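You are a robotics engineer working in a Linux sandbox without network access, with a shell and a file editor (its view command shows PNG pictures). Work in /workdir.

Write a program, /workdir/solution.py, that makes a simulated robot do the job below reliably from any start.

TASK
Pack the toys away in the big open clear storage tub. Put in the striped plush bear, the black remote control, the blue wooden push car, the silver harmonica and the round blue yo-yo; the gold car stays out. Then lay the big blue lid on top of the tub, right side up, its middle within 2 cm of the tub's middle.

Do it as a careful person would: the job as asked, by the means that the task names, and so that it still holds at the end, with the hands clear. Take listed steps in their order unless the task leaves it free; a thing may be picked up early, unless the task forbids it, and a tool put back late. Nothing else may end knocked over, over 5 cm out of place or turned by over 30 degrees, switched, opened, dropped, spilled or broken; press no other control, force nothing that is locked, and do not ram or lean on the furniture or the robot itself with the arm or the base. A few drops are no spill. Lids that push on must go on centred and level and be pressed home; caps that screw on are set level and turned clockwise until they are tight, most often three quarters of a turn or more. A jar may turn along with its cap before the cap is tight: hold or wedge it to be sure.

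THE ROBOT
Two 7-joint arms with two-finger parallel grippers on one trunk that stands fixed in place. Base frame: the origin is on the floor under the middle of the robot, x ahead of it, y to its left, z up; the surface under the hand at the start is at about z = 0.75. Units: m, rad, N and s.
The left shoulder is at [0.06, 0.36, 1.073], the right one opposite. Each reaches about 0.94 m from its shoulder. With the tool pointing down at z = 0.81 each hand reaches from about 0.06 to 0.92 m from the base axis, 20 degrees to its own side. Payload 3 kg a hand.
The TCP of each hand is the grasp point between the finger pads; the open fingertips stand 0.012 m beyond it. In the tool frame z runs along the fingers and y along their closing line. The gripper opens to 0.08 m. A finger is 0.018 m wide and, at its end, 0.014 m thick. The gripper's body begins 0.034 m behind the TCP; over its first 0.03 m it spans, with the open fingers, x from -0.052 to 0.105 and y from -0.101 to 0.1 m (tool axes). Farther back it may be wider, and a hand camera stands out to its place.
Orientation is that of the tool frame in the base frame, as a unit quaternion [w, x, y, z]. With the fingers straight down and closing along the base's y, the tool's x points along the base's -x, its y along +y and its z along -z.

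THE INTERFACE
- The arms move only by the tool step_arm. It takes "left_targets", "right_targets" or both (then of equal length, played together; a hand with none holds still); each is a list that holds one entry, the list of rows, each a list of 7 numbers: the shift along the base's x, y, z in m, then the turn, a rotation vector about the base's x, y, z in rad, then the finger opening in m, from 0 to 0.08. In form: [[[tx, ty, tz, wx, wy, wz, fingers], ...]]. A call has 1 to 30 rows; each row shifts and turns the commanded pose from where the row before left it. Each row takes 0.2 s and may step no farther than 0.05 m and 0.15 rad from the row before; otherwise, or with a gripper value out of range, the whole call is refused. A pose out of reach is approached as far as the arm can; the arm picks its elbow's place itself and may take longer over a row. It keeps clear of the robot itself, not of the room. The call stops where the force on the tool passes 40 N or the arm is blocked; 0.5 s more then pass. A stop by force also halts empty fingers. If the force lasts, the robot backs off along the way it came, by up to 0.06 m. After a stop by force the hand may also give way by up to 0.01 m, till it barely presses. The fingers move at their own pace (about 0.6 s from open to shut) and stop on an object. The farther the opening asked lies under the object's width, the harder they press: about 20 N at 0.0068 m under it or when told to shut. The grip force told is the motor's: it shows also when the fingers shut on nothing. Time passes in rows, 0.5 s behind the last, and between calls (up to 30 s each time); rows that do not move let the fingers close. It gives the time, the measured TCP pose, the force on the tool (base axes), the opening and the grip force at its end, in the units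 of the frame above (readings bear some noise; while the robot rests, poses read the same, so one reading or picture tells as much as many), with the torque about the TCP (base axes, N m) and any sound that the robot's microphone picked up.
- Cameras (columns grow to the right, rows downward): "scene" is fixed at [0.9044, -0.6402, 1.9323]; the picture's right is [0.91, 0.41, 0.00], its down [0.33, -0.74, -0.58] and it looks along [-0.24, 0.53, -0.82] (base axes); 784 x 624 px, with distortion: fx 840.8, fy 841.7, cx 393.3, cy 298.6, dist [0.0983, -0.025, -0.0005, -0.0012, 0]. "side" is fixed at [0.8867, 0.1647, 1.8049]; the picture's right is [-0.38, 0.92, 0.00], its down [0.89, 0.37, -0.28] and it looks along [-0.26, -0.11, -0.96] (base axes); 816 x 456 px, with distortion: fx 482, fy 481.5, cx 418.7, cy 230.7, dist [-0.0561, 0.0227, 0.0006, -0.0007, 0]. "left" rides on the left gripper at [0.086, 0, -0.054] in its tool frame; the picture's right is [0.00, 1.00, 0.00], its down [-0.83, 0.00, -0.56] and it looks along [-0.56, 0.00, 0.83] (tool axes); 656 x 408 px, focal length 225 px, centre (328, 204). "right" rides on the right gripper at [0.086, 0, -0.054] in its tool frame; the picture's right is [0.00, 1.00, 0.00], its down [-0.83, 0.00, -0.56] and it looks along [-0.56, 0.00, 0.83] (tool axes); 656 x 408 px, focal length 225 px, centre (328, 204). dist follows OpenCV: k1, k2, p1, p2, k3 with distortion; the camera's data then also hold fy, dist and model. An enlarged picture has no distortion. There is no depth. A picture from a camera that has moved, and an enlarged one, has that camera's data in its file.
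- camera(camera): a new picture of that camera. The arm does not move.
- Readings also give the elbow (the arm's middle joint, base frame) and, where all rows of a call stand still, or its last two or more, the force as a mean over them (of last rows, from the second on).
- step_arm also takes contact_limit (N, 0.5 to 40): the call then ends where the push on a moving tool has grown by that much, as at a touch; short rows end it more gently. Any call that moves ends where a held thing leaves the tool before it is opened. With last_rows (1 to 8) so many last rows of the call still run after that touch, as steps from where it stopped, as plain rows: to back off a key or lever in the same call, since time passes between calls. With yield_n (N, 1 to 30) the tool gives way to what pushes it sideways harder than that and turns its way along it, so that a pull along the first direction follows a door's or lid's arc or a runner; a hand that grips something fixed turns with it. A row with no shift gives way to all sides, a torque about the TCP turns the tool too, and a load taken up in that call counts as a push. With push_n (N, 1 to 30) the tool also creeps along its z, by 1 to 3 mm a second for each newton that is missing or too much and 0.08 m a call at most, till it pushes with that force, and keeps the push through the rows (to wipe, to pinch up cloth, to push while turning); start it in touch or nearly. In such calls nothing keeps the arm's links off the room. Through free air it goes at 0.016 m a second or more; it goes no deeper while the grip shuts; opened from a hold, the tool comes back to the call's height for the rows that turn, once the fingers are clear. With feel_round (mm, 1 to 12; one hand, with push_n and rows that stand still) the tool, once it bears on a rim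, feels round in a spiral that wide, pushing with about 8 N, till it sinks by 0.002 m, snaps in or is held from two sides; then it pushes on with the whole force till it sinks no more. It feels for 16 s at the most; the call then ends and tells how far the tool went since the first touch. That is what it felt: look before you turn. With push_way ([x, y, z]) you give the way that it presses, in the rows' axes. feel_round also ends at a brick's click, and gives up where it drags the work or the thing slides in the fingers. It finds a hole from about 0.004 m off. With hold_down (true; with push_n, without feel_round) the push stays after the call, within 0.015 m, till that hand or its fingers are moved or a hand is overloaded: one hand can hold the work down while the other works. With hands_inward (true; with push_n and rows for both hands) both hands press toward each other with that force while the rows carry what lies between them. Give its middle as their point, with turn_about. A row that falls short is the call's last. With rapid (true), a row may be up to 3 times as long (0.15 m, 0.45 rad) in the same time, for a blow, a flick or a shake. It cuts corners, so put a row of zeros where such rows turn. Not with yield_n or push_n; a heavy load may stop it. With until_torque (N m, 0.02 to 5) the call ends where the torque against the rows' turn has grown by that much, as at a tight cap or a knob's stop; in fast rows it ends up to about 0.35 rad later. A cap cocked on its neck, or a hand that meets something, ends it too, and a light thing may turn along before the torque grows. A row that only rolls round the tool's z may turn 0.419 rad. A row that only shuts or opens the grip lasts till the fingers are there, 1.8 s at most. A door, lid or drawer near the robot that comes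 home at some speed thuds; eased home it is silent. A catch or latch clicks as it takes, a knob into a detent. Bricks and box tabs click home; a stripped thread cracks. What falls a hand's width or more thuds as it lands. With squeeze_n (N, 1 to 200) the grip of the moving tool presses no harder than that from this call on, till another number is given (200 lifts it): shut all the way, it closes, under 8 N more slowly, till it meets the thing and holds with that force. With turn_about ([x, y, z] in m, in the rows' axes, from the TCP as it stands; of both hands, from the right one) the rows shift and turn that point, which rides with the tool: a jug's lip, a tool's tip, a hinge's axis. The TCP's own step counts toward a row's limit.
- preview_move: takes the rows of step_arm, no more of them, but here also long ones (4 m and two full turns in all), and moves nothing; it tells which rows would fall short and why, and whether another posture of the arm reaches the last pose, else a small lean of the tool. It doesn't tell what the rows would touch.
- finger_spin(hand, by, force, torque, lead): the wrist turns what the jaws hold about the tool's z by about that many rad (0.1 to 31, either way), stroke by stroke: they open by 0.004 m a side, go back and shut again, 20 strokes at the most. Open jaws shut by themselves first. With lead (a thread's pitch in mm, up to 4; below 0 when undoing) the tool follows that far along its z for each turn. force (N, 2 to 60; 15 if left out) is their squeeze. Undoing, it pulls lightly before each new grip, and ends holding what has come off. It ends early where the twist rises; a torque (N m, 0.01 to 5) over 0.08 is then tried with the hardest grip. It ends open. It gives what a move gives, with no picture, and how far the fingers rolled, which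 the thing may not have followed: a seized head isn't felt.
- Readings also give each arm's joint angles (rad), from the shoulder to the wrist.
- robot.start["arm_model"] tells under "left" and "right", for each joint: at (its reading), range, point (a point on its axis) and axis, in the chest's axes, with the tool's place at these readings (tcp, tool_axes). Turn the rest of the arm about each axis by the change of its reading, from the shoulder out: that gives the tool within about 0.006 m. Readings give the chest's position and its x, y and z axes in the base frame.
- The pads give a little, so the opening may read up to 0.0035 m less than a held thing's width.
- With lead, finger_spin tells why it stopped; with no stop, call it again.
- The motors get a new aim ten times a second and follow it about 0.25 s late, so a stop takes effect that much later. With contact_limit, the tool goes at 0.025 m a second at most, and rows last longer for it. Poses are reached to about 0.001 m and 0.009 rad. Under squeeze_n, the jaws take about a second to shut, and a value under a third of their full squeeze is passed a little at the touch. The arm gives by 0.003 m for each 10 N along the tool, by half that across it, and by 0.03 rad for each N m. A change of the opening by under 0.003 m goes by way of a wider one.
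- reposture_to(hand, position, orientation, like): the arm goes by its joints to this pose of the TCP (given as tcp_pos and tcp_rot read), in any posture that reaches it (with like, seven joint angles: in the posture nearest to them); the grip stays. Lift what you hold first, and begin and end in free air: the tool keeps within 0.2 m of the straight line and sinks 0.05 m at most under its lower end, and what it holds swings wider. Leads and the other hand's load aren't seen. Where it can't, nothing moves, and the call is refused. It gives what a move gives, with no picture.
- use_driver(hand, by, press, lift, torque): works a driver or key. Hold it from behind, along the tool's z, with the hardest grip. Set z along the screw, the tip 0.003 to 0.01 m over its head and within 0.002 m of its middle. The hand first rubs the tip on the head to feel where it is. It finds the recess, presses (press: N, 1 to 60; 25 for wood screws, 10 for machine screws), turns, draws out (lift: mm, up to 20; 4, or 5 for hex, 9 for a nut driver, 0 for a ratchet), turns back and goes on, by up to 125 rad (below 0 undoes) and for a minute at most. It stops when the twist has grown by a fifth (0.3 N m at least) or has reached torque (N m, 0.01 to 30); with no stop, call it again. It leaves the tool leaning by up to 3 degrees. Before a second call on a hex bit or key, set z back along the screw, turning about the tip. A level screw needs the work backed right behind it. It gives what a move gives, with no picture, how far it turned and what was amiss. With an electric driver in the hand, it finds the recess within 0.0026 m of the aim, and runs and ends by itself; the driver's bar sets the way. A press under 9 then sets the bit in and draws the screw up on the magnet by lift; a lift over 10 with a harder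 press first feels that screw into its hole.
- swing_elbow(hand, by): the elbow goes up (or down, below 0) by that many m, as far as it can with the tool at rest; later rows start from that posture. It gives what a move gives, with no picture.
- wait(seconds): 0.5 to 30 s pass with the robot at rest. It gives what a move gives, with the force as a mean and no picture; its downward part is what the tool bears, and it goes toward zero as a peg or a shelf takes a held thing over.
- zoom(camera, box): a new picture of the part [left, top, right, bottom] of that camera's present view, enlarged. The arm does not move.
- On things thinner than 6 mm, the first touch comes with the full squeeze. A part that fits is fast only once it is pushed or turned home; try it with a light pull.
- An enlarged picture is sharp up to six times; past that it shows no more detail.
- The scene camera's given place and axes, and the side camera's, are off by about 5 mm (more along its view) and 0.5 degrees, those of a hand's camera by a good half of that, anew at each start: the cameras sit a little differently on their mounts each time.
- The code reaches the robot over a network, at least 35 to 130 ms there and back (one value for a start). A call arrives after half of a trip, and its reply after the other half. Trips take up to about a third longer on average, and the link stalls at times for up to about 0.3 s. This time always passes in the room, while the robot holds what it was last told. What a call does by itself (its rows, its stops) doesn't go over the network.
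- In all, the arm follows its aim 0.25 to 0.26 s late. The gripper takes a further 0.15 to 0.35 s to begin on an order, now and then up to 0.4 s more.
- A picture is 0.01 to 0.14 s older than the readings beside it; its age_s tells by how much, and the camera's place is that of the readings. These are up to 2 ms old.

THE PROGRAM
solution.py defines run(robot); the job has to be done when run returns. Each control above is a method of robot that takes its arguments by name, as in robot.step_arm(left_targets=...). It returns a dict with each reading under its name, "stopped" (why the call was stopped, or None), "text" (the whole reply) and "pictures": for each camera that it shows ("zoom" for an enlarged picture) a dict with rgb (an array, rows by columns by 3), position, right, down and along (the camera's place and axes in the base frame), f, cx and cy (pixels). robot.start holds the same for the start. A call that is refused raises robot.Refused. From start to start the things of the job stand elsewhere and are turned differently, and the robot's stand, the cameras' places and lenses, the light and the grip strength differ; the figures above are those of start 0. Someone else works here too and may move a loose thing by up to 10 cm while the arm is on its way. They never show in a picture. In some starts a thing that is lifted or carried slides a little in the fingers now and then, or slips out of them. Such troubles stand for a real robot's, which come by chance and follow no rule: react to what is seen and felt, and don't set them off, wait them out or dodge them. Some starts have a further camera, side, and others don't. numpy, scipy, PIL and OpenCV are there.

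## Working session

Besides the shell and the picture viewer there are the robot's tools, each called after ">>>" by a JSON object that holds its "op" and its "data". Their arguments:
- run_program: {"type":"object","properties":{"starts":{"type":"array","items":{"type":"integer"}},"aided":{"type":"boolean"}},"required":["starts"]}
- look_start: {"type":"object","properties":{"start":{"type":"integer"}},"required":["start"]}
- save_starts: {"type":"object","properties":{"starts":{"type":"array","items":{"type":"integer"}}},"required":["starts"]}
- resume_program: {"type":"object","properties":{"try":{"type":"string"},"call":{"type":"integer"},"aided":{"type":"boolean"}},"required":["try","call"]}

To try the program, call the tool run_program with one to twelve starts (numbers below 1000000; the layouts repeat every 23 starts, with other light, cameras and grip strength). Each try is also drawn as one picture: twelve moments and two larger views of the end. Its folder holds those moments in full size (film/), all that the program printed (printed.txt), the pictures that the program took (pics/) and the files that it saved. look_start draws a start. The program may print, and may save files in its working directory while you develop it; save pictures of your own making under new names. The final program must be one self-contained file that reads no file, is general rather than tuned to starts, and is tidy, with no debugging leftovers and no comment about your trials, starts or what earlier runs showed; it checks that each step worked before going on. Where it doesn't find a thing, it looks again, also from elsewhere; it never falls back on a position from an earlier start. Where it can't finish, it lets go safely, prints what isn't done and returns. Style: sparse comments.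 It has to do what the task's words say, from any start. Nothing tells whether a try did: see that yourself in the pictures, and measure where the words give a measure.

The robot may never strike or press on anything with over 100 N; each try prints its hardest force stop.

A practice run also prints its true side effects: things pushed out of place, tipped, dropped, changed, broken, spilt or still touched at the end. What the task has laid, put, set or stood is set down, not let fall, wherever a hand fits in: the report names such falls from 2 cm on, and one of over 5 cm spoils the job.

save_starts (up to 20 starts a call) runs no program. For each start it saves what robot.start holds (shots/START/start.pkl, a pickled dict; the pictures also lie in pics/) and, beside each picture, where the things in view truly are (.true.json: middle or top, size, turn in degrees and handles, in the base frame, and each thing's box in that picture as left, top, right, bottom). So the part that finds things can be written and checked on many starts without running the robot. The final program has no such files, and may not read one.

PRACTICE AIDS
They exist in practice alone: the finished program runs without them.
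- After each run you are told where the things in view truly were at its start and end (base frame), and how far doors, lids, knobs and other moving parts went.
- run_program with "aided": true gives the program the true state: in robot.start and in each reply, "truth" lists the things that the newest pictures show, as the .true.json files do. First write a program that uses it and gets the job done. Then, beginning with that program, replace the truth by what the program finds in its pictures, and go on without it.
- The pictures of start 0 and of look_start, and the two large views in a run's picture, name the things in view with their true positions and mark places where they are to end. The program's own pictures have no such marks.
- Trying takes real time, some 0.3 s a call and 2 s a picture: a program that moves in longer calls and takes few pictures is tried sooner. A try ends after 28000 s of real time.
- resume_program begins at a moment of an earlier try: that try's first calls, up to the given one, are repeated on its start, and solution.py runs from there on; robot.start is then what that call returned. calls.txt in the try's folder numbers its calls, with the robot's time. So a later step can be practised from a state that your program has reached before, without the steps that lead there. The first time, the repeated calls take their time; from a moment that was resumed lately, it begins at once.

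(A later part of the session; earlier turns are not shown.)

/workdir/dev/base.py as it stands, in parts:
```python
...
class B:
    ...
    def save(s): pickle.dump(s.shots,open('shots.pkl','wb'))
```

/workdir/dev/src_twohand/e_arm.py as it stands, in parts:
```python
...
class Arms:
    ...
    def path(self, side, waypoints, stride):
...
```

View /workdir/runs/046_start341/film.png

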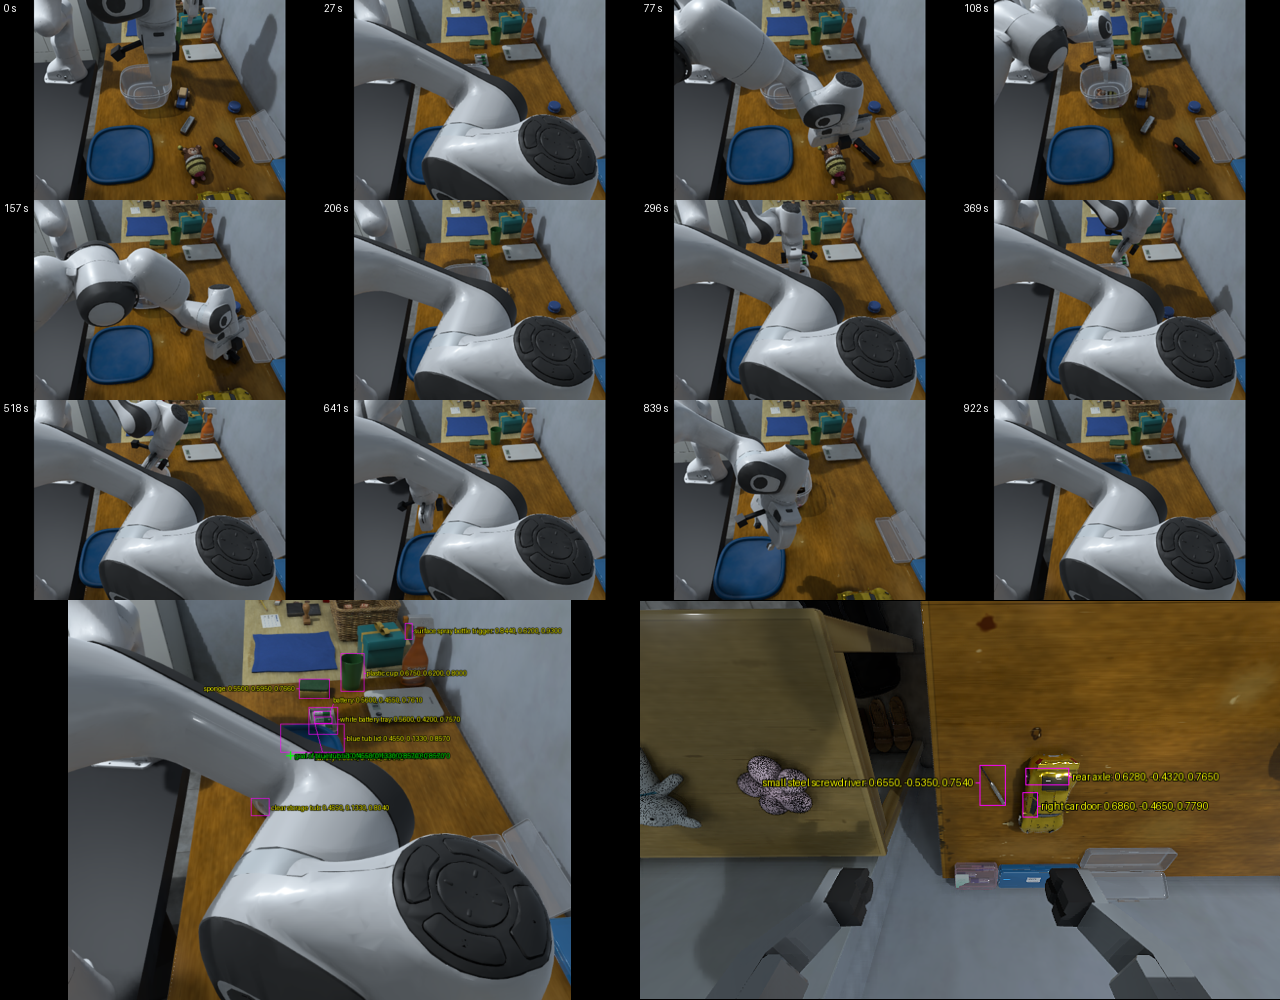

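```bash
cd /workdir; head -5 runs/046_start341/calls.txt | cut -c1-300; echo; cut -c1-110 runs/046_start341/calls.txt | grep -v preview | awk 'NR>60' | head -260; ls runs/046_start341/pics | grep png | wc -l
```

```text
1 2.8 s step_arm
2 2.9 s camera
3 2.9 s camera
4 7.1 s step_arm
5 7.2 s camera

61 144.2 s camera
62 145.0 s step_arm
63 148.3 s step_arm
64 149.6 s step_arm
65 149.7 s camera
66 150.8 s step_arm
67 155.6 s step_arm
68 157.2 s step_arm
69 163.8 s step_arm
70 164.6 s step_arm
71 164.7 s camera
72 165.6 s step_arm
73 172.1 s step_arm
74 173.5 s step_arm
75 174.6 s wait
76 175.9 s step_arm
77 179.1 s step_arm
78 181.3 s step_arm
79 183.2 s reposture_to
80 188.7 s step_arm
81 193.1 s step_arm
82 193.2 s camera
83 195.3 s step_arm
84 195.4 s camera
85 206.4 s step_arm
86 207.1 s step_arm
87 209.7 s reposture_to
88 215.3 s step_arm
89 215.3 s camera
90 216.4 s step_arm
91 221.0 s step_arm
92 221.1 s camera
93 221.9 s step_arm
94 224.9 s step_arm
95 225.6 s step_arm
96 225.7 s camera
97 226.8 s step_arm
98 231.6 s step_arm
99 233.3 s step_arm
100 239.8 s step_arm
101 239.9 s camera
102 240.8 s step_arm
103 247.4 s step_arm
104 249.2 s step_arm
105 250.2 s wait
106 251.4 s step_arm
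107 254.2 s step_arm
108 256.3 s step_arm
109 258.6 s reposture_to
110 264.1 s step_arm
111 268.5 s step_arm
112 268.6 s camera
113 270.9 s step_arm
114 271.0 s camera
115 278.3 s step_arm
116 278.4 s camera
117 279.4 s step_arm
118 284.1 s step_arm
119 284.2 s camera
120 285.6 s step_arm
121 292.3 s step_arm
122 295.9 s step_arm
123 295.9 s camera
124 296.8 s step_arm
125 302.9 s step_arm
126 304.0 s wait
127 305.5 s step_arm
128 308.4 s step_arm
129 310.6 s step_arm
130 312.8 s reposture_to
131 319.0 s step_arm
132 319.0 s camera
133 321.2 s step_arm
134 321.2 s camera
135 331.8 s step_arm
136 335.2 s step_arm
137 335.3 s camera
138 337.1 s step_arm
139 342.6 s step_arm
140 342.7 s camera
141 344.4 s step_arm
142 349.2 s step_arm
143 350.3 s wait
144 351.4 s wait
145 352.7 s step_arm
146 354.9 s step_arm
147 360.5 s step_arm
148 360.6 s camera
149 362.9 s step_arm
150 363.0 s camera
151 366.5 s step_arm
152 366.6 s camera
153 368.9 s step_arm
154 369.0 s camera
155 380.1 s step_arm
156 380.2 s camera
157 381.4 s step_arm
158 385.9 s step_arm
159 386.0 s camera
160 387.7 s step_arm
161 393.9 s step_arm
162 393.9 s camera
163 394.9 s step_arm
164 401.5 s step_arm
165 403.1 s step_arm
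166 404.1 s wait
167 405.3 s step_arm
168 408.4 s step_arm
169 411.8 s step_arm
170 411.9 s camera
171 414.1 s step_arm
172 414.1 s camera
173 418.5 s step_arm
174 419.2 s step_arm
175 421.2 s reposture_to
176 422.0 s step_arm
177 423.7 s reposture_to
178 429.2 s step_arm
179 429.3 s camera
180 430.8 s step_arm
181 435.5 s step_arm
182 435.6 s camera
183 436.8 s step_arm
184 439.8 s step_arm
185 440.9 s wait
186 441.9 s wait
187 443.3 s step_arm
188 445.5 s step_arm
189 449.5 s step_arm
190 449.5 s camera
191 450.3 s step_arm
192 451.9 s reposture_to
193 454.3 s step_arm
194 454.4 s camera
195 459.4 s step_arm
196 463.7 s step_arm
197 463.8 s camera
198 464.6 s step_arm
199 466.2 s reposture_to
200 468.6 s step_arm
201 468.6 s camera
202 469.8 s step_arm
203 471.4 s reposture_to
204 476.1 s step_arm
205 476.2 s camera
206 477.7 s step_arm
207 482.3 s step_arm
208 482.3 s camera
209 483.8 s step_arm
210 485.8 s step_arm
211 486.8 s wait
212 487.9 s wait
213 489.2 s step_arm
214 491.6 s step_arm
215 497.2 s step_arm
216 501.1 s step_arm
217 501.1 s camera
218 501.9 s step_arm
219 503.4 s reposture_to
220 505.8 s step_arm
221 505.9 s camera
222 510.9 s step_arm
223 511.7 s step_arm
224 513.7 s reposture_to
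225 518.1 s step_arm
226 518.1 s camera
227 518.9 s step_arm
228 520.6 s reposture_to
229 523.0 s step_arm
230 523.0 s camera
231 524.2 s step_arm
232 525.9 s reposture_to
233 532.4 s step_arm
234 534.2 s step_arm
235 534.2 s camera
236 535.3 s step_arm
237 540.0 s step_arm
238 540.1 s camera
239 541.6 s step_arm
240 543.7 s step_arm
241 544.8 s wait
242 545.8 s wait
243 547.0 s step_arm
244 549.1 s step_arm
245 555.7 s step_arm
246 559.5 s step_arm
247 559.8 s camera
248 560.5 s step_arm
249 562.0 s reposture_to
250 564.2 s step_arm
251 564.2 s camera
252 569.3 s step_arm
253 573.7 s step_arm
254 573.8 s camera
255 575.9 s step_arm
256 576.0 s camera
257 577.2 s step_arm
258 578.8 s reposture_to
259 583.8 s step_arm
260 583.8 s camera
261 585.4 s step_arm
262 590.1 s step_arm
263 590.2 s camera
264 591.4 s step_arm
265 593.5 s step_arm
266 594.6 s wait
267 595.6 s wait
268 596.8 s step_arm
269 599.0 s step_arm
270 601.2 s step_arm
271 602.9 s reposture_to
272 608.3 s step_arm
273 611.8 s step_arm
274 611.9 s camera
275 612.7 s step_arm
276 614.2 s reposture_to
277 616.5 s step_arm
278 616.6 s camera
279 621.6 s step_arm
280 622.3 s step_arm
281 623.8 s reposture_to
282 628.1 s step_arm
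283 628.2 s camera
284 629.0 s step_arm
285 630.6 s reposture_to
286 633.0 s step_arm
287 633.1 s camera
288 634.3 s step_arm
289 635.9 s reposture_to
290 640.8 s step_arm
291 640.9 s camera
292 641.9 s step_arm
293 646.7 s step_arm
294 646.8 s camera
295 648.0 s step_arm
296 650.0 s step_arm
297 651.1 s wait
298 652.1 s wait
299 653.5 s step_arm
300 655.7 s step_arm
301 661.4 s step_arm
302 665.0 s step_arm
303 665.1 s camera
304 665.9 s step_arm
305 667.3 s reposture_to
306 669.5 s step_arm
307 669.5 s camera
308 674.5 s step_arm
309 675.3 s step_arm
310 677.3 s reposture_to
311 681.6 s step_arm
312 681.7 s camera
313 682.5 s step_arm
314 684.1 s reposture_to
315 686.5 s step_arm
316 686.6 s camera
317 687.7 s step_arm
318 689.3 s reposture_to
319 695.8 s step_arm
320 697.6 s step_arm
107
```

```bash
cd /workdir; wc -l solution.py; ls src; grep -n "^def \|^class \|    def " solution.py
```

```text
1716 solution.py
a_base.py
b_models.py
c_plan.py
d_see.py
e_arm.py
f_world.py
g_job.py
25:class Halt(Exception):
29:class GiveUp(Exception):
35:def shift(x=0.0, y=0.0, z=0.0):
41:def turn(x=0.0, y=0.0, z=0.0):
47:def on_table(x, y, yaw, height=0.0):
51:def at_height(pose, z):
55:def apply(pose, points):
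59:def yaw_of(pose):
63:def wrap(angle, period=2 * np.pi):
67:def rotvec(pose):
71:def gap(a, b):
75:def unit(vector):
79:def lean_and_yaw(side, tool):
89:def wrist_of(side, tool, rise=0.0):
96:def reachable(side, tool, spare=0.0):
108:def box_skin(centre, half, step):
114:def block(centre, half, powers=(10, 10), axis=2):
127:class Part:
130:    def __init__(self, colour, skin):
138:class Grip:
149:def underside(points, cell):
154:class Shape:
160:    def __init__(self, pieces, grips=(), roll=0, period=360):
181:class Item:
189:def bear_shapes():
198:def remote_shapes():
211:def car_shapes():
228:def harmonica_shapes():
234:def yoyo_shapes():
256:def squircle(half, z, count=96, power=3.08):
273:def hand_skin(opening):
292:class Sighting:
298:    def middle(self):
302:    def tilt(self):
306:    def bottom(self):
310:    def top(self):
321:def disc(radius):
325:def squircle_norm(pose, points, power=3.08):
330:class Relief:
333:    def __init__(self, z=None):
336:    def __or__(self, other):
339:    def index(self, points):
343:    def at(self, points):
346:    def with_thing(self, thing):
352:    def with_tub(self, tub):
360:    def grown(self, margin):
363:    def overlap(self, points):
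367:    def sweep(self, points, move):
370:    def hurdle(self, points, move):
374:    def landing(self, offsets, spots):
381:class Grasp:
391:class Stow:
402:def forearm_skin(side, tool):
415:def repeats(tool, tried):
419:def approaches(toy, thing):
443:def grasps(toy, thing, others, tried):
468:def release_opening(toy, grip):
472:def berths(toy, tub, packed):
486:class Packer:
489:    def __init__(self, tub, packed, margin=0.0):
505:    def best(self, toy, shape, grasp):
515:    def search(self, toy, shape, grasp, bounds, stray, yaw_step, best=None):
562:def plan_stow(toy, thing, options, packer):
577:def plan_draw(thing, options, others, tub):
617:def sagging(held):
623:def plan_lid(lid, tub, others, tried):
681:def looking_from(x, y, height, heading, slant):
687:def blur(image, sigma):
691:def fill_hull(canvas, pixels, value):
696:class View:
699:    def __init__(self, side, picture, opening, mount):
706:    def remount(self, mount):
718:    def depth(self, points):
721:    def project(self, points, inverse=None):
725:    def ground(self, height):
735:    def paleness(self):
739:    def paints(self):
756:def sample(image, pixels):
761:class Surround:
766:    def mask(self, view, target=None):
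788:def from_above(view, height):
793:def steepness(view):
798:def stamp(outlines, yaw, reach, filled):
811:def spread(image, kernel):
815:def peaks(votes, yaws, count, apart):
825:def guess_tub(views):
842:def ring_marks(view, clear, tub, reach):
863:def fit_tub(views, tub, hiders=(), calibrate=False):
869:    def poses(state):
874:    def errors(state):
893:def back_to_front(shape, eye):
896:    def nearness(part):
906:class Patch:
909:    def __init__(self, view, thing, surround):
931:    def cut(self, image):
934:    def draw(self, parts, pose):
943:    def order(self, thing):
946:    def support(self, parts, pose):
950:    def tally(self, thing):
961:def climb(score, free, steps):
984:class Matcher:
987:    def __init__(self, views, thing, surround=Surround()):
993:    def fit(self, thing, slack, frame=None, steps=STEPS):
1000:        def pose_at(state):
1003:        def score(state):
1011:    def fit_any(self, item, thing):
1021:    def scored(self, thing):
1027:def guess_thing(views, shape, surround, allowed, rest):
1051:def find_thing(views, item, surround, allowed, rests):
1072:def lid_outline(view, clear):
1083:def fit_lid(views, lid, hiders):
1088:    def pose_at(state):
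1091:    def errors(state):
1102:def fit_held_lid(view, tool, held):
1111:def novelty(view, earlier, move):
1121:def map_clutter(views, things=None):
1155:def plain_posture(side, tool):
1167:class Arms:
1170:    def __init__(self, robot):
1175:    def pose(self, side):
1180:    def width(self, side):
1183:    def holds(self, side):
1187:    def rows(self, side, waypoints, stride):
1203:    def follow(self, routes, stride, **options):
1221:    def go_both(self, routes, stride=0.04):
1225:    def go(self, side, *waypoints, stride=0.04):
1228:    def feel(self, side, goal, force=2.5):
1233:    def set_fingers(self, side, opening, squeeze=200):
1237:    def route(self, side, goal):
1244:    def unwind(self, side):
1256:    def travel(self, goals):
1263:    def park(self, side):
1268:    def reach(self, side, goal):
1281:def vantage(side, point, aside):
1293:def drift(a, b):
1300:class World:
1303:    def __init__(self, robot, arms):
1312:    def lose(self, item, point):
1316:    def put(self, item, thing):
1320:    def in_tub(self, point, margin=0.0):
1323:    def packed(self, but=None):
1327:    def blue_toys(self):
1330:    def over_tub(self, but=None):
1335:    def obstacles(self, but):
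1342:    def surround(self, item):
1348:    def shoot(self, side):
1352:    def look_over(self, point, side=None):
1360:    def survey(self):
1384:    def calibrate(self, views):
1391:    def move_tub(self, tub):
1398:    def correct_tub(self, tub, views, hiders):
1404:    def track_tub(self, views, hiders=()):
1412:    def find_tub(self, views, hiders=()):
1421:    def find(self, item, views):
1442:    def recheck(self, item, side):
1452:    def inspect(self):
1471:    def inspect_lid(self, lid):
1480:    def find_inside(self, toy, views):
1495:    def refresh(self):
1509:class Job:
1510:    def __init__(self, robot):
1518:    def undone(self):
1527:    def work(self):
1546:    def recover(self):
1559:    def let_go(self, opening):
1565:    def take(self, item, grasp):
1596:    def pack(self, toy):
1617:    def carry(self, item, *waypoints, stride, escort=None):
1625:    def deepen(self, toy, grasp):
1636:    def draw(self, toy, grasp, move, lift):
1644:    def doubt_tub(self, item):
1650:    def stow(self, toy, shape, grasp, stow):
1672:    def cover(self):
1707:def run(robot):
```

```bash
cd /workdir; ls runs/046_start341/pics | grep png | tr '\n' ' '; cut -c1-110 runs/046_start341/calls.txt | awk 'NR>320' | tr '\n' ';'; sed -n 1300,1716p solution.py
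```

```text
000_left.png 000_right.png 000_scene.png 000_side.png 002_left.png 003_right.png 006_left.png 007_right.png 009_left.png 010_right.png 013_left.png 014_right.png 018_left.png 020_left.png 025_right.png 027_right.png 034_left.png 037_left.png 044_right.png 048_right.png 052_right.png 066_left.png 069_left.png 075_right.png 079_right.png 084_right.png 091_right.png 105_left.png 107_left.png 113_right.png 117_right.png 121_right.png 127_right.png 140_left.png 142_left.png 145_left.png 148_left.png 153_left.png 163_left.png 165_left.png 169_left.png 172_left.png 181_left.png 183_left.png 185_left.png 188_left.png 190_left.png 193_left.png 197_left.png 205_left.png 207_left.png 215_right.png 218_right.png 227_right.png 231_right.png 234_left.png 239_left.png 243_left.png 246_left.png 256_right.png 260_right.png 266_left.png 270_left.png 275_left.png 278_left.png 288_right.png 292_right.png 295_left.png 298_left.png 302_left.png 305_left.png 317_right.png 321_right.png 326_left.png 330_left.png 335_left.png 338_left.png 347_right.png 351_right.png 357_left.png 361_left.png 366_left.png 369_left.png 380_right.png 382_right.png 387_left.png 389_left.png 393_left.png 397_left.png 408_right.png 410_right.png 417_left.png 422_left.png 427_left.png 430_left.png 442_right.png 444_right.png 451_left.png 455_left.png 462_right.png 465_right.png 470_left.png 472_left.png 474_left.png 478_left.png 481_left.png 485_left.png 321 697.6 s camera;322 699.2 s step_arm;323 703.9 s step_arm;324 704.0 s camera;325 705.4 s step_arm;326 707.4 s step_arm;327 708.5 s wait;328 709.5 s wait;329 710.7 s step_arm;330 713.1 s step_arm;331 719.7 s step_arm;332 720.4 s step_arm;333 724.0 s step_arm;334 724.0 s camera;335 726.4 s step_arm;336 726.5 s camera;337 727.9 s step_arm;338 729.6 s reposture_to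;339 733.8 s step_arm;340 738.1 s step_arm;341 738.2 s camera;342 740.4 s step_arm;343 740.5 s camera;344 741.6 s step_arm;345 743.4 s reposture_to;346 748.4 s step_arm;347 748.5 s camera;348 749.5 s step_arm;349 754.0 s step_arm;350 754.1 s camera;351 755.3 s step_arm;352 757.5 s step_arm;353 758.5 s wait;354 759.6 s wait;355 760.8 s step_arm;356 763.0 s step_arm;357 765.1 s step_arm;358 766.9 s reposture_to;359 772.3 s step_arm;360 775.9 s step_arm;361 775.9 s camera;362 778.1 s step_arm;363 778.2 s camera;364 779.7 s step_arm;365 781.3 s reposture_to;366 785.5 s step_arm;367 786.3 s step_arm;368 789.0 s reposture_to;369 793.4 s step_arm;370 793.4 s camera;371 794.2 s step_arm;372 795.8 s reposture_to;373 798.2 s step_arm;374 798.3 s camera;375 799.5 s step_arm;376 801.3 s reposture_to;377 807.8 s step_arm;378 809.6 s step_arm;379 809.7 s camera;380 811.2 s step_arm;381 816.0 s step_arm;382 816.0 s camera;383 817.5 s step_arm;384 818.6 s step_arm;385 819.6 s wait;386 820.7 s wait;387 821.9 s step_arm;388 825.0 s step_arm;389 827.2 s step_arm;390 828.7 s reposture_to;391 835.1 s step_arm;392 838.6 s step_arm;393 838.7 s camera;394 840.9 s step_arm;395 841.0 s camera;396 842.6 s step_arm;397 844.1 s reposture_to;398 848.3 s step_arm;399 849.1 s step_arm;400 850.8 s reposture_to;401 855.2 s step_arm;402 855.3 s camera;403 856.0 s step_arm;404 857.7 s reposture_to;405 860.1 s step_arm;406 860.1 s camera;407 864.6 s step_arm;408 865.4 s step_arm;409 867.0 s reposture_to;410 867.8 s step_arm;411 869.5 s reposture_to;412 875.1 s step_arm;413 875.2 s camera;414 876.7 s step_arm;415 881.5 s step_arm;416 881.5 s camera;417 882.8 s step_arm;418 889.3 s step_arm;419 893.9 s step_arm;420 894.0 s camera;421 896.4 s step_arm;422 896.5 s camera;423 897.5 s step_arm;424 897.6 s camera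;425 899.3 s step_arm;426 900.5 s step_arm;427 902.7 s step_arm;428 902.7 s camera;429 908.5 s step_arm;430 912.5 s step_arm;431 912.6 s camera;432 913.4 s step_arm;433 915.0 s reposture_to;434 917.1 s step_arm;435 917.2 s camera;436 921.5 s step_arm;class World:
    """What is known of the things, and the looks that keep it up to date."""

    def __init__(self, robot, arms):
        self.robot, self.arms = robot, arms
        self.mounts = {}
        self.tub = self.clutter = None
        self.mapped = False
        self.things, self.lost = {}, {}
        self.vacated = []
        self.inspection = None

    def lose(self, item, point):
        self.things.pop(item, None)
        self.lost[item] = point

    def put(self, item, thing):
        self.lost.pop(item, None)
        self.things[item] = thing

    def in_tub(self, point, margin=0.0):
        return squircle_norm(self.tub, point[..., :2]) < TUB_WALL + margin

    def packed(self, but=None):
        return {item: thing for item, thing in self.things.items()
                if item in TOYS and item is not but and self.in_tub(thing.middle)}

    def blue_toys(self):
        return [self.things[toy] for toy in (CAR, YOYO) if toy in self.things]

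    def over_tub(self, but=None):
        """What may hide the tub or a toy in it."""
        lid = self.things.get(LID)
        return list(self.packed(but).values()) + ([lid] if lid and lid.top > TABLE + 0.05 else [])

    def obstacles(self, but):
        relief = self.clutter.with_tub(self.tub)
        for item, thing in self.things.items():
            if item is not but:
                relief = relief.with_thing(thing)
        return relief

    def surround(self, item):
        others = [thing for other, thing in self.things.items() if other is not item and other is not LID]
        if item is LID or item in self.packed():
            return Surround(others)
        return Surround(others + [Sighting(TUB, self.tub)], self.clutter)

    def shoot(self, side):
        picture = self.robot.camera(camera=side)["pictures"][side]
        return View(side, picture, self.arms.width(side), self.mounts.get(side, np.eye(4)))

    def look_over(self, point, side=None):
        side = side or ("left" if point[1] > 0 else "right")
        views = []
        for aside in (-0.06, 0.06):
            self.arms.reach(side, vantage(side, point, aside))
            views.append(self.shoot(side))
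        return views

    def survey(self):
        """Look over the whole table, and again from elsewhere, until all is found."""
        for number, tour in enumerate(TOURS * 2):
            views = []
            for x, y, height, heading, slant in tour:
                self.arms.travel({side: looking_from(x, s * y, height, s * heading * DEG, slant * DEG)
                                  for side, s in SIDES.items()})
                views += map(self.shoot, SIDES)
            if not self.find_tub(views):
                continue
            if not self.mounts:
                self.calibrate(views)
            if number > 1 or not self.mapped:
                self.clutter, self.mapped = map_clutter(views), False
            for item in (LID, BEAR, CAR, YOYO, REMOTE, HARMONICA):
                if item not in self.things:
                    self.find(item, views)
            if len(self.things) > len(TOYS):
                if not self.mapped:
                    self.clutter, self.mapped = map_clutter(views, [*self.things.values(), Sighting(TUB, self.tub)]), True
                return
        missing = ["tub"] if self.tub is None else [item.name for item in (*TOYS, LID) if item not in self.things]
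        raise GiveUp("these are not to be seen: " + ", ".join(missing))

    def calibrate(self, views):
        """Find how the cameras sit on their mounts, from these views and steep ones of the empty tub."""
        steep = [view for side in SIDES for view in self.look_over(self.tub[:3, 3], side)]
        before = self.tub
        if self.find_tub(steep):
            self.tub, self.mounts, _ = fit_tub(steep + views * int(gap(before, self.tub) < 0.012), self.tub, calibrate=True)

    def move_tub(self, tub):
        if self.tub is not None:
            tub = on_table(*tub[:2, 3], yaw_of(self.tub) + wrap(yaw_of(tub) - yaw_of(self.tub), np.pi / 2))
            for thing in self.packed().values():
                thing.pose = tub @ np.linalg.inv(self.tub) @ thing.pose
        self.tub = tub

    def correct_tub(self, tub, views, hiders):
        """A single view is trusted only for a clear move, the more so when the lid hides most of the rim."""
        covered = any(thing.shape is LID_SHAPE for thing in [*hiders, *self.over_tub()])
        if len(views) > 1 or gap(tub, self.tub) > (0.018 if covered else 0.006):
            self.move_tub(tub)

    def track_tub(self, views, hiders=()):
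        """Tells whether the tub is still seen about where it was."""
        tub, _, share = fit_tub(views, self.tub, [*hiders, *self.over_tub()])
        seen = share > 0.7 or share > 0.4 and gap(tub, self.tub) < 0.006
        if seen:
            self.correct_tub(tub, views, hiders)
        return seen

    def find_tub(self, views, hiders=()):
        if self.tub is not None and self.track_tub(views, hiders):
            return True
        fits = [fit_tub(views, guess, hiders) for guess in guess_tub(views)]
        tub, _, share = max(fits, key=lambda fit: fit[2], default=(None, None, 0))
        if share > 0.55:
            self.correct_tub(tub, views, hiders)
        return share > 0.55

    def find(self, item, views):
        """Search these views for a thing outside the tub."""
        surround = self.surround(item)
        allowed = (PLAN[..., 0] > 0.2) & (np.abs(PLAN[..., 1]) < 0.7)
        if item is not LID:
            taken = self.clutter
            for thing in surround.things:
                taken = taken if thing.shape is TUB else taken.with_thing(thing)
            allowed &= (taken.at(PLAN) == 0) & ~self.in_tub(PLAN, 0.008)
        misses = sum(np.linalg.norm(PLAN - place[:2], axis=2) < 0.03 for other, place in self.vacated if other is item)
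        allowed &= misses < (2 if self.mapped else 1)
        may_lean = item is LID and item in self.lost
        thing = find_thing(views, item, surround, allowed, (0.0, 0.05, LID_SEAT) if may_lean else (0.0,))
        if thing and may_lean:
            lid = fit_lid(views, thing, self.blue_toys())
            if lid.score > thing.score - 0.02 and (lid.tilt > 2 * DEG or max(lid.top, thing.top) > TABLE + 0.02):
                thing = lid
        if thing and thing.score > FOUND:
            self.put(item, thing)
        return item in self.things

    def recheck(self, item, side):
        """The thing as this hand sees it now, near where it was."""
        thing = self.things[item]
        matcher = Matcher([self.shoot(side)], thing, self.surround(item))
        best = matcher.fit(thing, FLAT)
        if self.arms.aim[side][2, 3] > thing.top + 0.03 and thing.tilt < DEG:
            other = matcher.fit_any(item, thing)
            best = other if other.score > best.score + 0.015 else best
        return matcher.scored(best)

    def inspect(self):
        """Measure the tub and what lies in it or on it."""
        lid = self.things.get(LID)
        if lid and (self.in_tub(lid.middle) or lid.bottom > TABLE + 0.07):
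            return self.inspect_lid(lid)
        views = self.look_over(self.tub[:3, 3])
        if not self.find_tub(views):
            return self.survey()
        if self.inspection:
            for view, earlier in zip(views, self.inspection[0]):
                # Steel has the colour of the tub's floor, so there it shows only as a change.
                new = novelty(view, earlier, self.tub @ np.linalg.inv(self.inspection[1]))
                view.paints.update({colour: view.paints[colour] * new for colour in ("steel", "steel flank")})
        for toy in TOYS[::-1]:
            if toy in self.packed() or toy in self.lost and self.in_tub(self.lost[toy], 0.1):
                self.find_inside(toy, views)
        if HARMONICA in self.things and HARMONICA not in self.packed():
            self.inspection = views, self.tub

    def inspect_lid(self, lid):
        lid = fit_lid(self.look_over(lid.middle), lid, self.blue_toys())
        if lid.score < FOUND:
            return self.lose(LID, lid.middle)
        self.put(LID, lid)
        # The lid lies this low only with the rim in its groove, and then it shows where the tub is.
        if lid.tilt < 2 * DEG and abs(lid.pose[2, 3] - TABLE - LID_SEAT) < 0.003:
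            self.move_tub(lid.pose)

    def find_inside(self, toy, views):
        surround = Surround(self.over_tub(toy))
        fits = []
        if toy in self.things:
            matcher = Matcher(views, self.things[toy], surround)
            if matcher.whole < 0.6:
                return
            fits.append(matcher.scored(matcher.fit(self.things[toy], LOOSE)))
        if not fits or fits[0].score < FOUND:
            fits.append(find_thing(views, toy, surround, self.in_tub(PLAN), (TUB_FLOOR, 0.04)))
        best = max(filter(None, fits), key=lambda fit: fit.score, default=None)
        risen = best and toy in self.things and best.top > self.things[toy].top + 0.02
        if best and best.score > (FOUND if risen else SEEN):
            self.put(toy, best)

    def refresh(self):
        """Look for what was lost round where it was last, then in the tub, then everywhere."""
        if self.tub is None:
            self.survey()
        for item, point in list(self.lost.items()):
            self.find(item, self.look_over(point))
        self.inspect()
        if self.lost:
            self.vacated += self.lost.items()
            self.survey()


# ---------------------------------------------------------------- the job

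class Job:
    def __init__(self, robot):
        self.arms = Arms(robot)
        self.world = World(robot, self.arms)
        self.grasp = None
        self.tried = []
        self.tries, self.draws, self.repacks = Counter(), Counter(), Counter()
        self.unsighted = set()

    def undone(self):
        """The toys that are not in the tub below its rim, and the lid unless it lies level and centred on top."""
        world = self.world
        done = [toy for toy, thing in world.packed().items() if thing.top < TABLE + TUB_HEIGHT - 0.004 or self.repacks[toy] > 1]
        lid = world.things.get(LID)
        if lid and gap(lid.pose, world.tub) < 0.011 and abs(lid.pose[2, 3] - TABLE - LID_SEAT) < 0.014 and lid.tilt < 6 * DEG:
            done.append(LID)
        return [item for item in (*TOYS, LID) if item not in done]

    def work(self):
        """Pack the toys in their order, leaving one for later only if it resists, then lay the lid on."""
        trouble = "it does not come right"
        for _ in range(45):
            try:
                self.world.refresh()
                undone = self.undone()
                if not undone:
                    return
                item = min(undone, key=lambda item: (item is LID, self.tries[item] // 6))
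                self.tries[item] += 1
                if self.tries[item] > 11:
                    break
                self.cover() if item is LID else self.pack(item)
            except Halt as halt:
                trouble = str(halt)
                self.recover()
        raise GiveUp(trouble)

    def recover(self):
        """Set down what is still held where it was taken from, and lift the hand."""
        if not self.grasp:
            return
        arms, side, home = self.arms, self.grasp.side, self.grasp.tool
        with suppress(Halt):
            arms.park(OTHER[side])
            if arms.holds(side) and gap(arms.aim[side], home) > 0.012:
                arms.go(side, *arms.route(side, shift(z=0.06) @ home), stride=0.02)
        if arms.holds(side):
            arms.feel(side, at_height(arms.aim[side], home[2, 3]))
        self.let_go(self.grasp.opening)

    def let_go(self, opening):
        arms, side, self.grasp = self.arms, self.grasp.side, None
        arms.set_fingers(side, opening)
        here = arms.aim[side]
        arms.follow({side: [at_height(here, max(here[2, 3] + 0.03, TABLE + 0.15))]}, 0.015)

    def take(self, item, grasp):
        """Lower the hand round the thing, watching that it stays put, and grip it. Gives the grasp as made."""
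        arms, world, side = self.arms, self.world, grasp.side
        self.tried.append(grasp.tool)
        for confirmed in (False, True):
            arms.reach(side, shift(z=0.1) @ grasp.tool)
            thing, seen = world.things[item], world.recheck(item, side)
            if seen.score < SEEN or gap(seen.pose, thing.pose) > 0.015:
                world.lose(item, thing.middle)
                raise Halt(f"the {item.name} is not where it was")
            world.things[item] = seen
            if drift(thing, seen) > 0.02:
                raise Halt(f"the {item.name} lies otherwise")
            grasp = self.grasp = replace(grasp, tool=seen.pose @ np.linalg.inv(thing.pose) @ grasp.tool)
            arms.opening[side] = grasp.opening
            arms.go(side, shift(z=0.06) @ grasp.tool)
            if arms.feel(side, grasp.tool, 3.5) > grasp.grip.leeway:
                world.lose(item, seen.middle)
                raise Halt(f"the fingers do not get round the {item.name}")
            if confirmed:
                break
            late = world.recheck(item, side)
            if late.score > 0.35 and drift(seen, late) < 0.014:
                break
            self.let_go(grasp.opening)
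        arms.set_fingers(side, 0.0, 10 if grasp.grip.risk else 200)
        world.lose(item, seen.middle)
        if not -(0.05 if item.soft else 0.009) < arms.width(side) - grasp.grip.width < 0.007:
            raise Halt(f"the {item.name} is not gripped")
        return grasp

    def pack(self, toy):
        world = self.world
        thing = world.things[toy]
        self.repacks[toy] += toy in world.packed()
        others = world.obstacles(toy)
        options = grasps(toy, thing, others, self.tried)
        plan = plan_stow(toy, thing, options, Packer(world.tub, world.packed(toy)))
        draw = None
        if not plan or self.draws[toy] < 2 and (plan[0].cost > 3 or plan[1].cost > 0.045 or plan[1].fall > 0.018):
            draw = plan_draw(thing, options, others, world.tub)
        if draw and (not plan or np.linalg.norm(draw[1]) > 0.015):
            grasp = self.take(toy, draw[0])
            if thing.shape.round and grasp.grip.x > 0.008:
                self.deepen(toy, grasp)
            self.draw(toy, grasp, *draw[1:])
        elif plan:
            self.stow(toy, thing.shape, self.take(toy, plan[0]), plan[1])
        else:
            world.lose(toy, thing.middle)
            raise Halt(f"there is no way to grip the {toy.name}")

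    def carry(self, item, *waypoints, stride, escort=None):
        """Move what is held, noting where it is in case it slips. The escort is a route for the other hand."""
        side = self.grasp.side
        try:
            self.arms.go_both({side: waypoints, OTHER[side]: escort} if escort else {side: waypoints}, stride)
        finally:
            self.world.lose(item, (self.arms.pose(side) @ self.grasp.held)[:3, 3])

    def deepen(self, toy, grasp):
        """A round thing pinched short of its middle squirts out when lifted, so slide it in and grip it again."""
        arms, side = self.arms, grasp.side
        short = (grasp.tool - grasp.tool @ grasp.held)[:2, 3]
        self.carry(toy, shift(*0.75 * short) @ grasp.tool, stride=0.006)
        arms.set_fingers(side, grasp.opening)
        arms.go(side, grasp.tool, stride=0.006)
        arms.set_fingers(side, 0.0, 20)
        if not arms.holds(side):
            raise Halt(f"the {toy.name} is not gripped")

    def draw(self, toy, grasp, move, lift):
        """Shift the toy to where it can be gripped better."""
        goal = shift(*move) @ grasp.tool
        self.carry(toy, shift(z=lift) @ grasp.tool, at_height(goal, grasp.tool[2, 3] + lift), stride=0.012)
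        self.arms.feel(grasp.side, shift(z=-0.002) @ goal)
        self.let_go(grasp.opening)
        self.draws[toy] += 1

    def doubt_tub(self, item):
        """What is held can hide the tub, so put it down for a proper look, but only once."""
        if item not in self.unsighted:
            self.unsighted.add(item)
            raise Halt("the tub is not where it was")

    def stow(self, toy, shape, grasp, stow):
        arms, world, side = self.arms, self.world, grasp.side
        high = TABLE + 0.14 + grasp.grip.z
        self.carry(toy, at_height(grasp.tool, high), at_height(stow.tool, high), stride=0.03)
        for margin in (0.0, 0.004, 0.008):
            held = Sighting(shape, arms.pose(side) @ grasp.held)
            if not world.track_tub([world.shoot(side)], [held]):
                self.doubt_tub(toy)
            stow = Packer(world.tub, world.packed(), margin).best(toy, shape, grasp)
            if not stow:
                break
            self.carry(toy, at_height(stow.tool, high - 0.01), stride=0.02)
            left = arms.feel(side, shift(z=-0.001) @ stow.tool)
            if not arms.holds(side):
                raise Halt(f"the {toy.name} slipped")
            if left < 0.009 + 2 * margin:
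                self.let_go(release_opening(toy, grasp.grip))
                world.put(toy, Sighting(shape, stow.rest))
                return
            self.carry(toy, at_height(arms.aim[side], high), stride=0.02)
        raise Halt(f"there is no room for the {toy.name}")

    def cover(self):
        arms, world = self.arms, self.world
        lying = world.things[LID].pose
        grasp, seat = plan_lid(lying, world.tub, world.obstacles(LID), self.tried)
        side, other = grasp.side, OTHER[grasp.side]
        arms.park(other)
        arms.unwind(other)
        grasp = self.take(LID, grasp)
        held = sagging(grasp.held)
        level = on_table(*lying[:2, 3], yaw_of(lying)) @ np.linalg.inv(held)
        over = shift(z=0.045) @ world.tub @ seat @ np.linalg.inv(held)
        x, y = world.tub[:2, 3] + (-0.03, 0.29 * SIDES[other])
        watch = looking_from(x, y, 0.33, SIDES[side] * 80 * DEG, 52 * DEG)
        self.carry(LID, at_height(grasp.tool, TRAVEL), at_height(level, TRAVEL), over, stride=0.02, escort=[watch])
        # The other hand's camera shows how the lid really hangs.
        for above in (0.03, 0.018, -0.003):
            view, tool = world.shoot(other), arms.pose(side)
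            lid = fit_held_lid(view, tool, held)
            if lid.score < SEEN:
                raise Halt("the lid is not in the hand")
            if above < 0.03:
                world.track_tub([view], [lid])
            elif not world.find_tub([view], [lid]):
                self.doubt_tub(LID)
            held = np.linalg.inv(tool) @ lid.pose
            goal = shift(z=above) @ world.tub @ seat @ np.linalg.inv(held)
            if above > 0:
                self.carry(LID, goal, stride=0.009)
        if arms.feel(side, goal, 3) > 0.018:
            raise Halt("the lid does not go down on the tub")
        self.let_go(0.03)
        world.put(LID, Sighting(LID_SHAPE, world.tub @ seat))
        world.track_tub([world.shoot(other)])


def run(robot):
    job = Job(robot)
    try:
        job.work()
    except (GiveUp, robot.Refused) as trouble:
        job.recover()
        print(f"Stopped, because {trouble}. Not in place:", ", ".join(item.name for item in job.undone()))
    for side in SIDES:
        with suppress(Halt):
            job.arms.park(side)
```

```bash
cd /workdir; python3 - <<'E'
from PIL import Image, ImageDraw
import glob,os
fs=sorted(glob.glob('runs/046_start341/pics/*.png'))
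fs=[f for f in fs if int(os.path.basename(f)[:3])>=205]
sel=[f for f in fs]
print(len(sel))
def sheet(sel,name,cols=4,w=480):
    h=int(w*408/656)
    rows=(len(sel)+cols-1)//cols
    S=Image.new('RGB',(cols*w,rows*h))
    for i,f in enumerate(sel):
        im=Image.open(f).convert('RGB').resize((w,h))
        ImageDraw.Draw(im).text((4,4),os.path.basename(f),fill=(255,255,0))
        S.paste(im,((i%cols)*w,(i//cols)*h))
    S.save(name)
sheet(sel[:20],'/tmp/s341a.png')
sheet(sel[20:44],'/tmp/s341b.png')
E
```

```text
58
```

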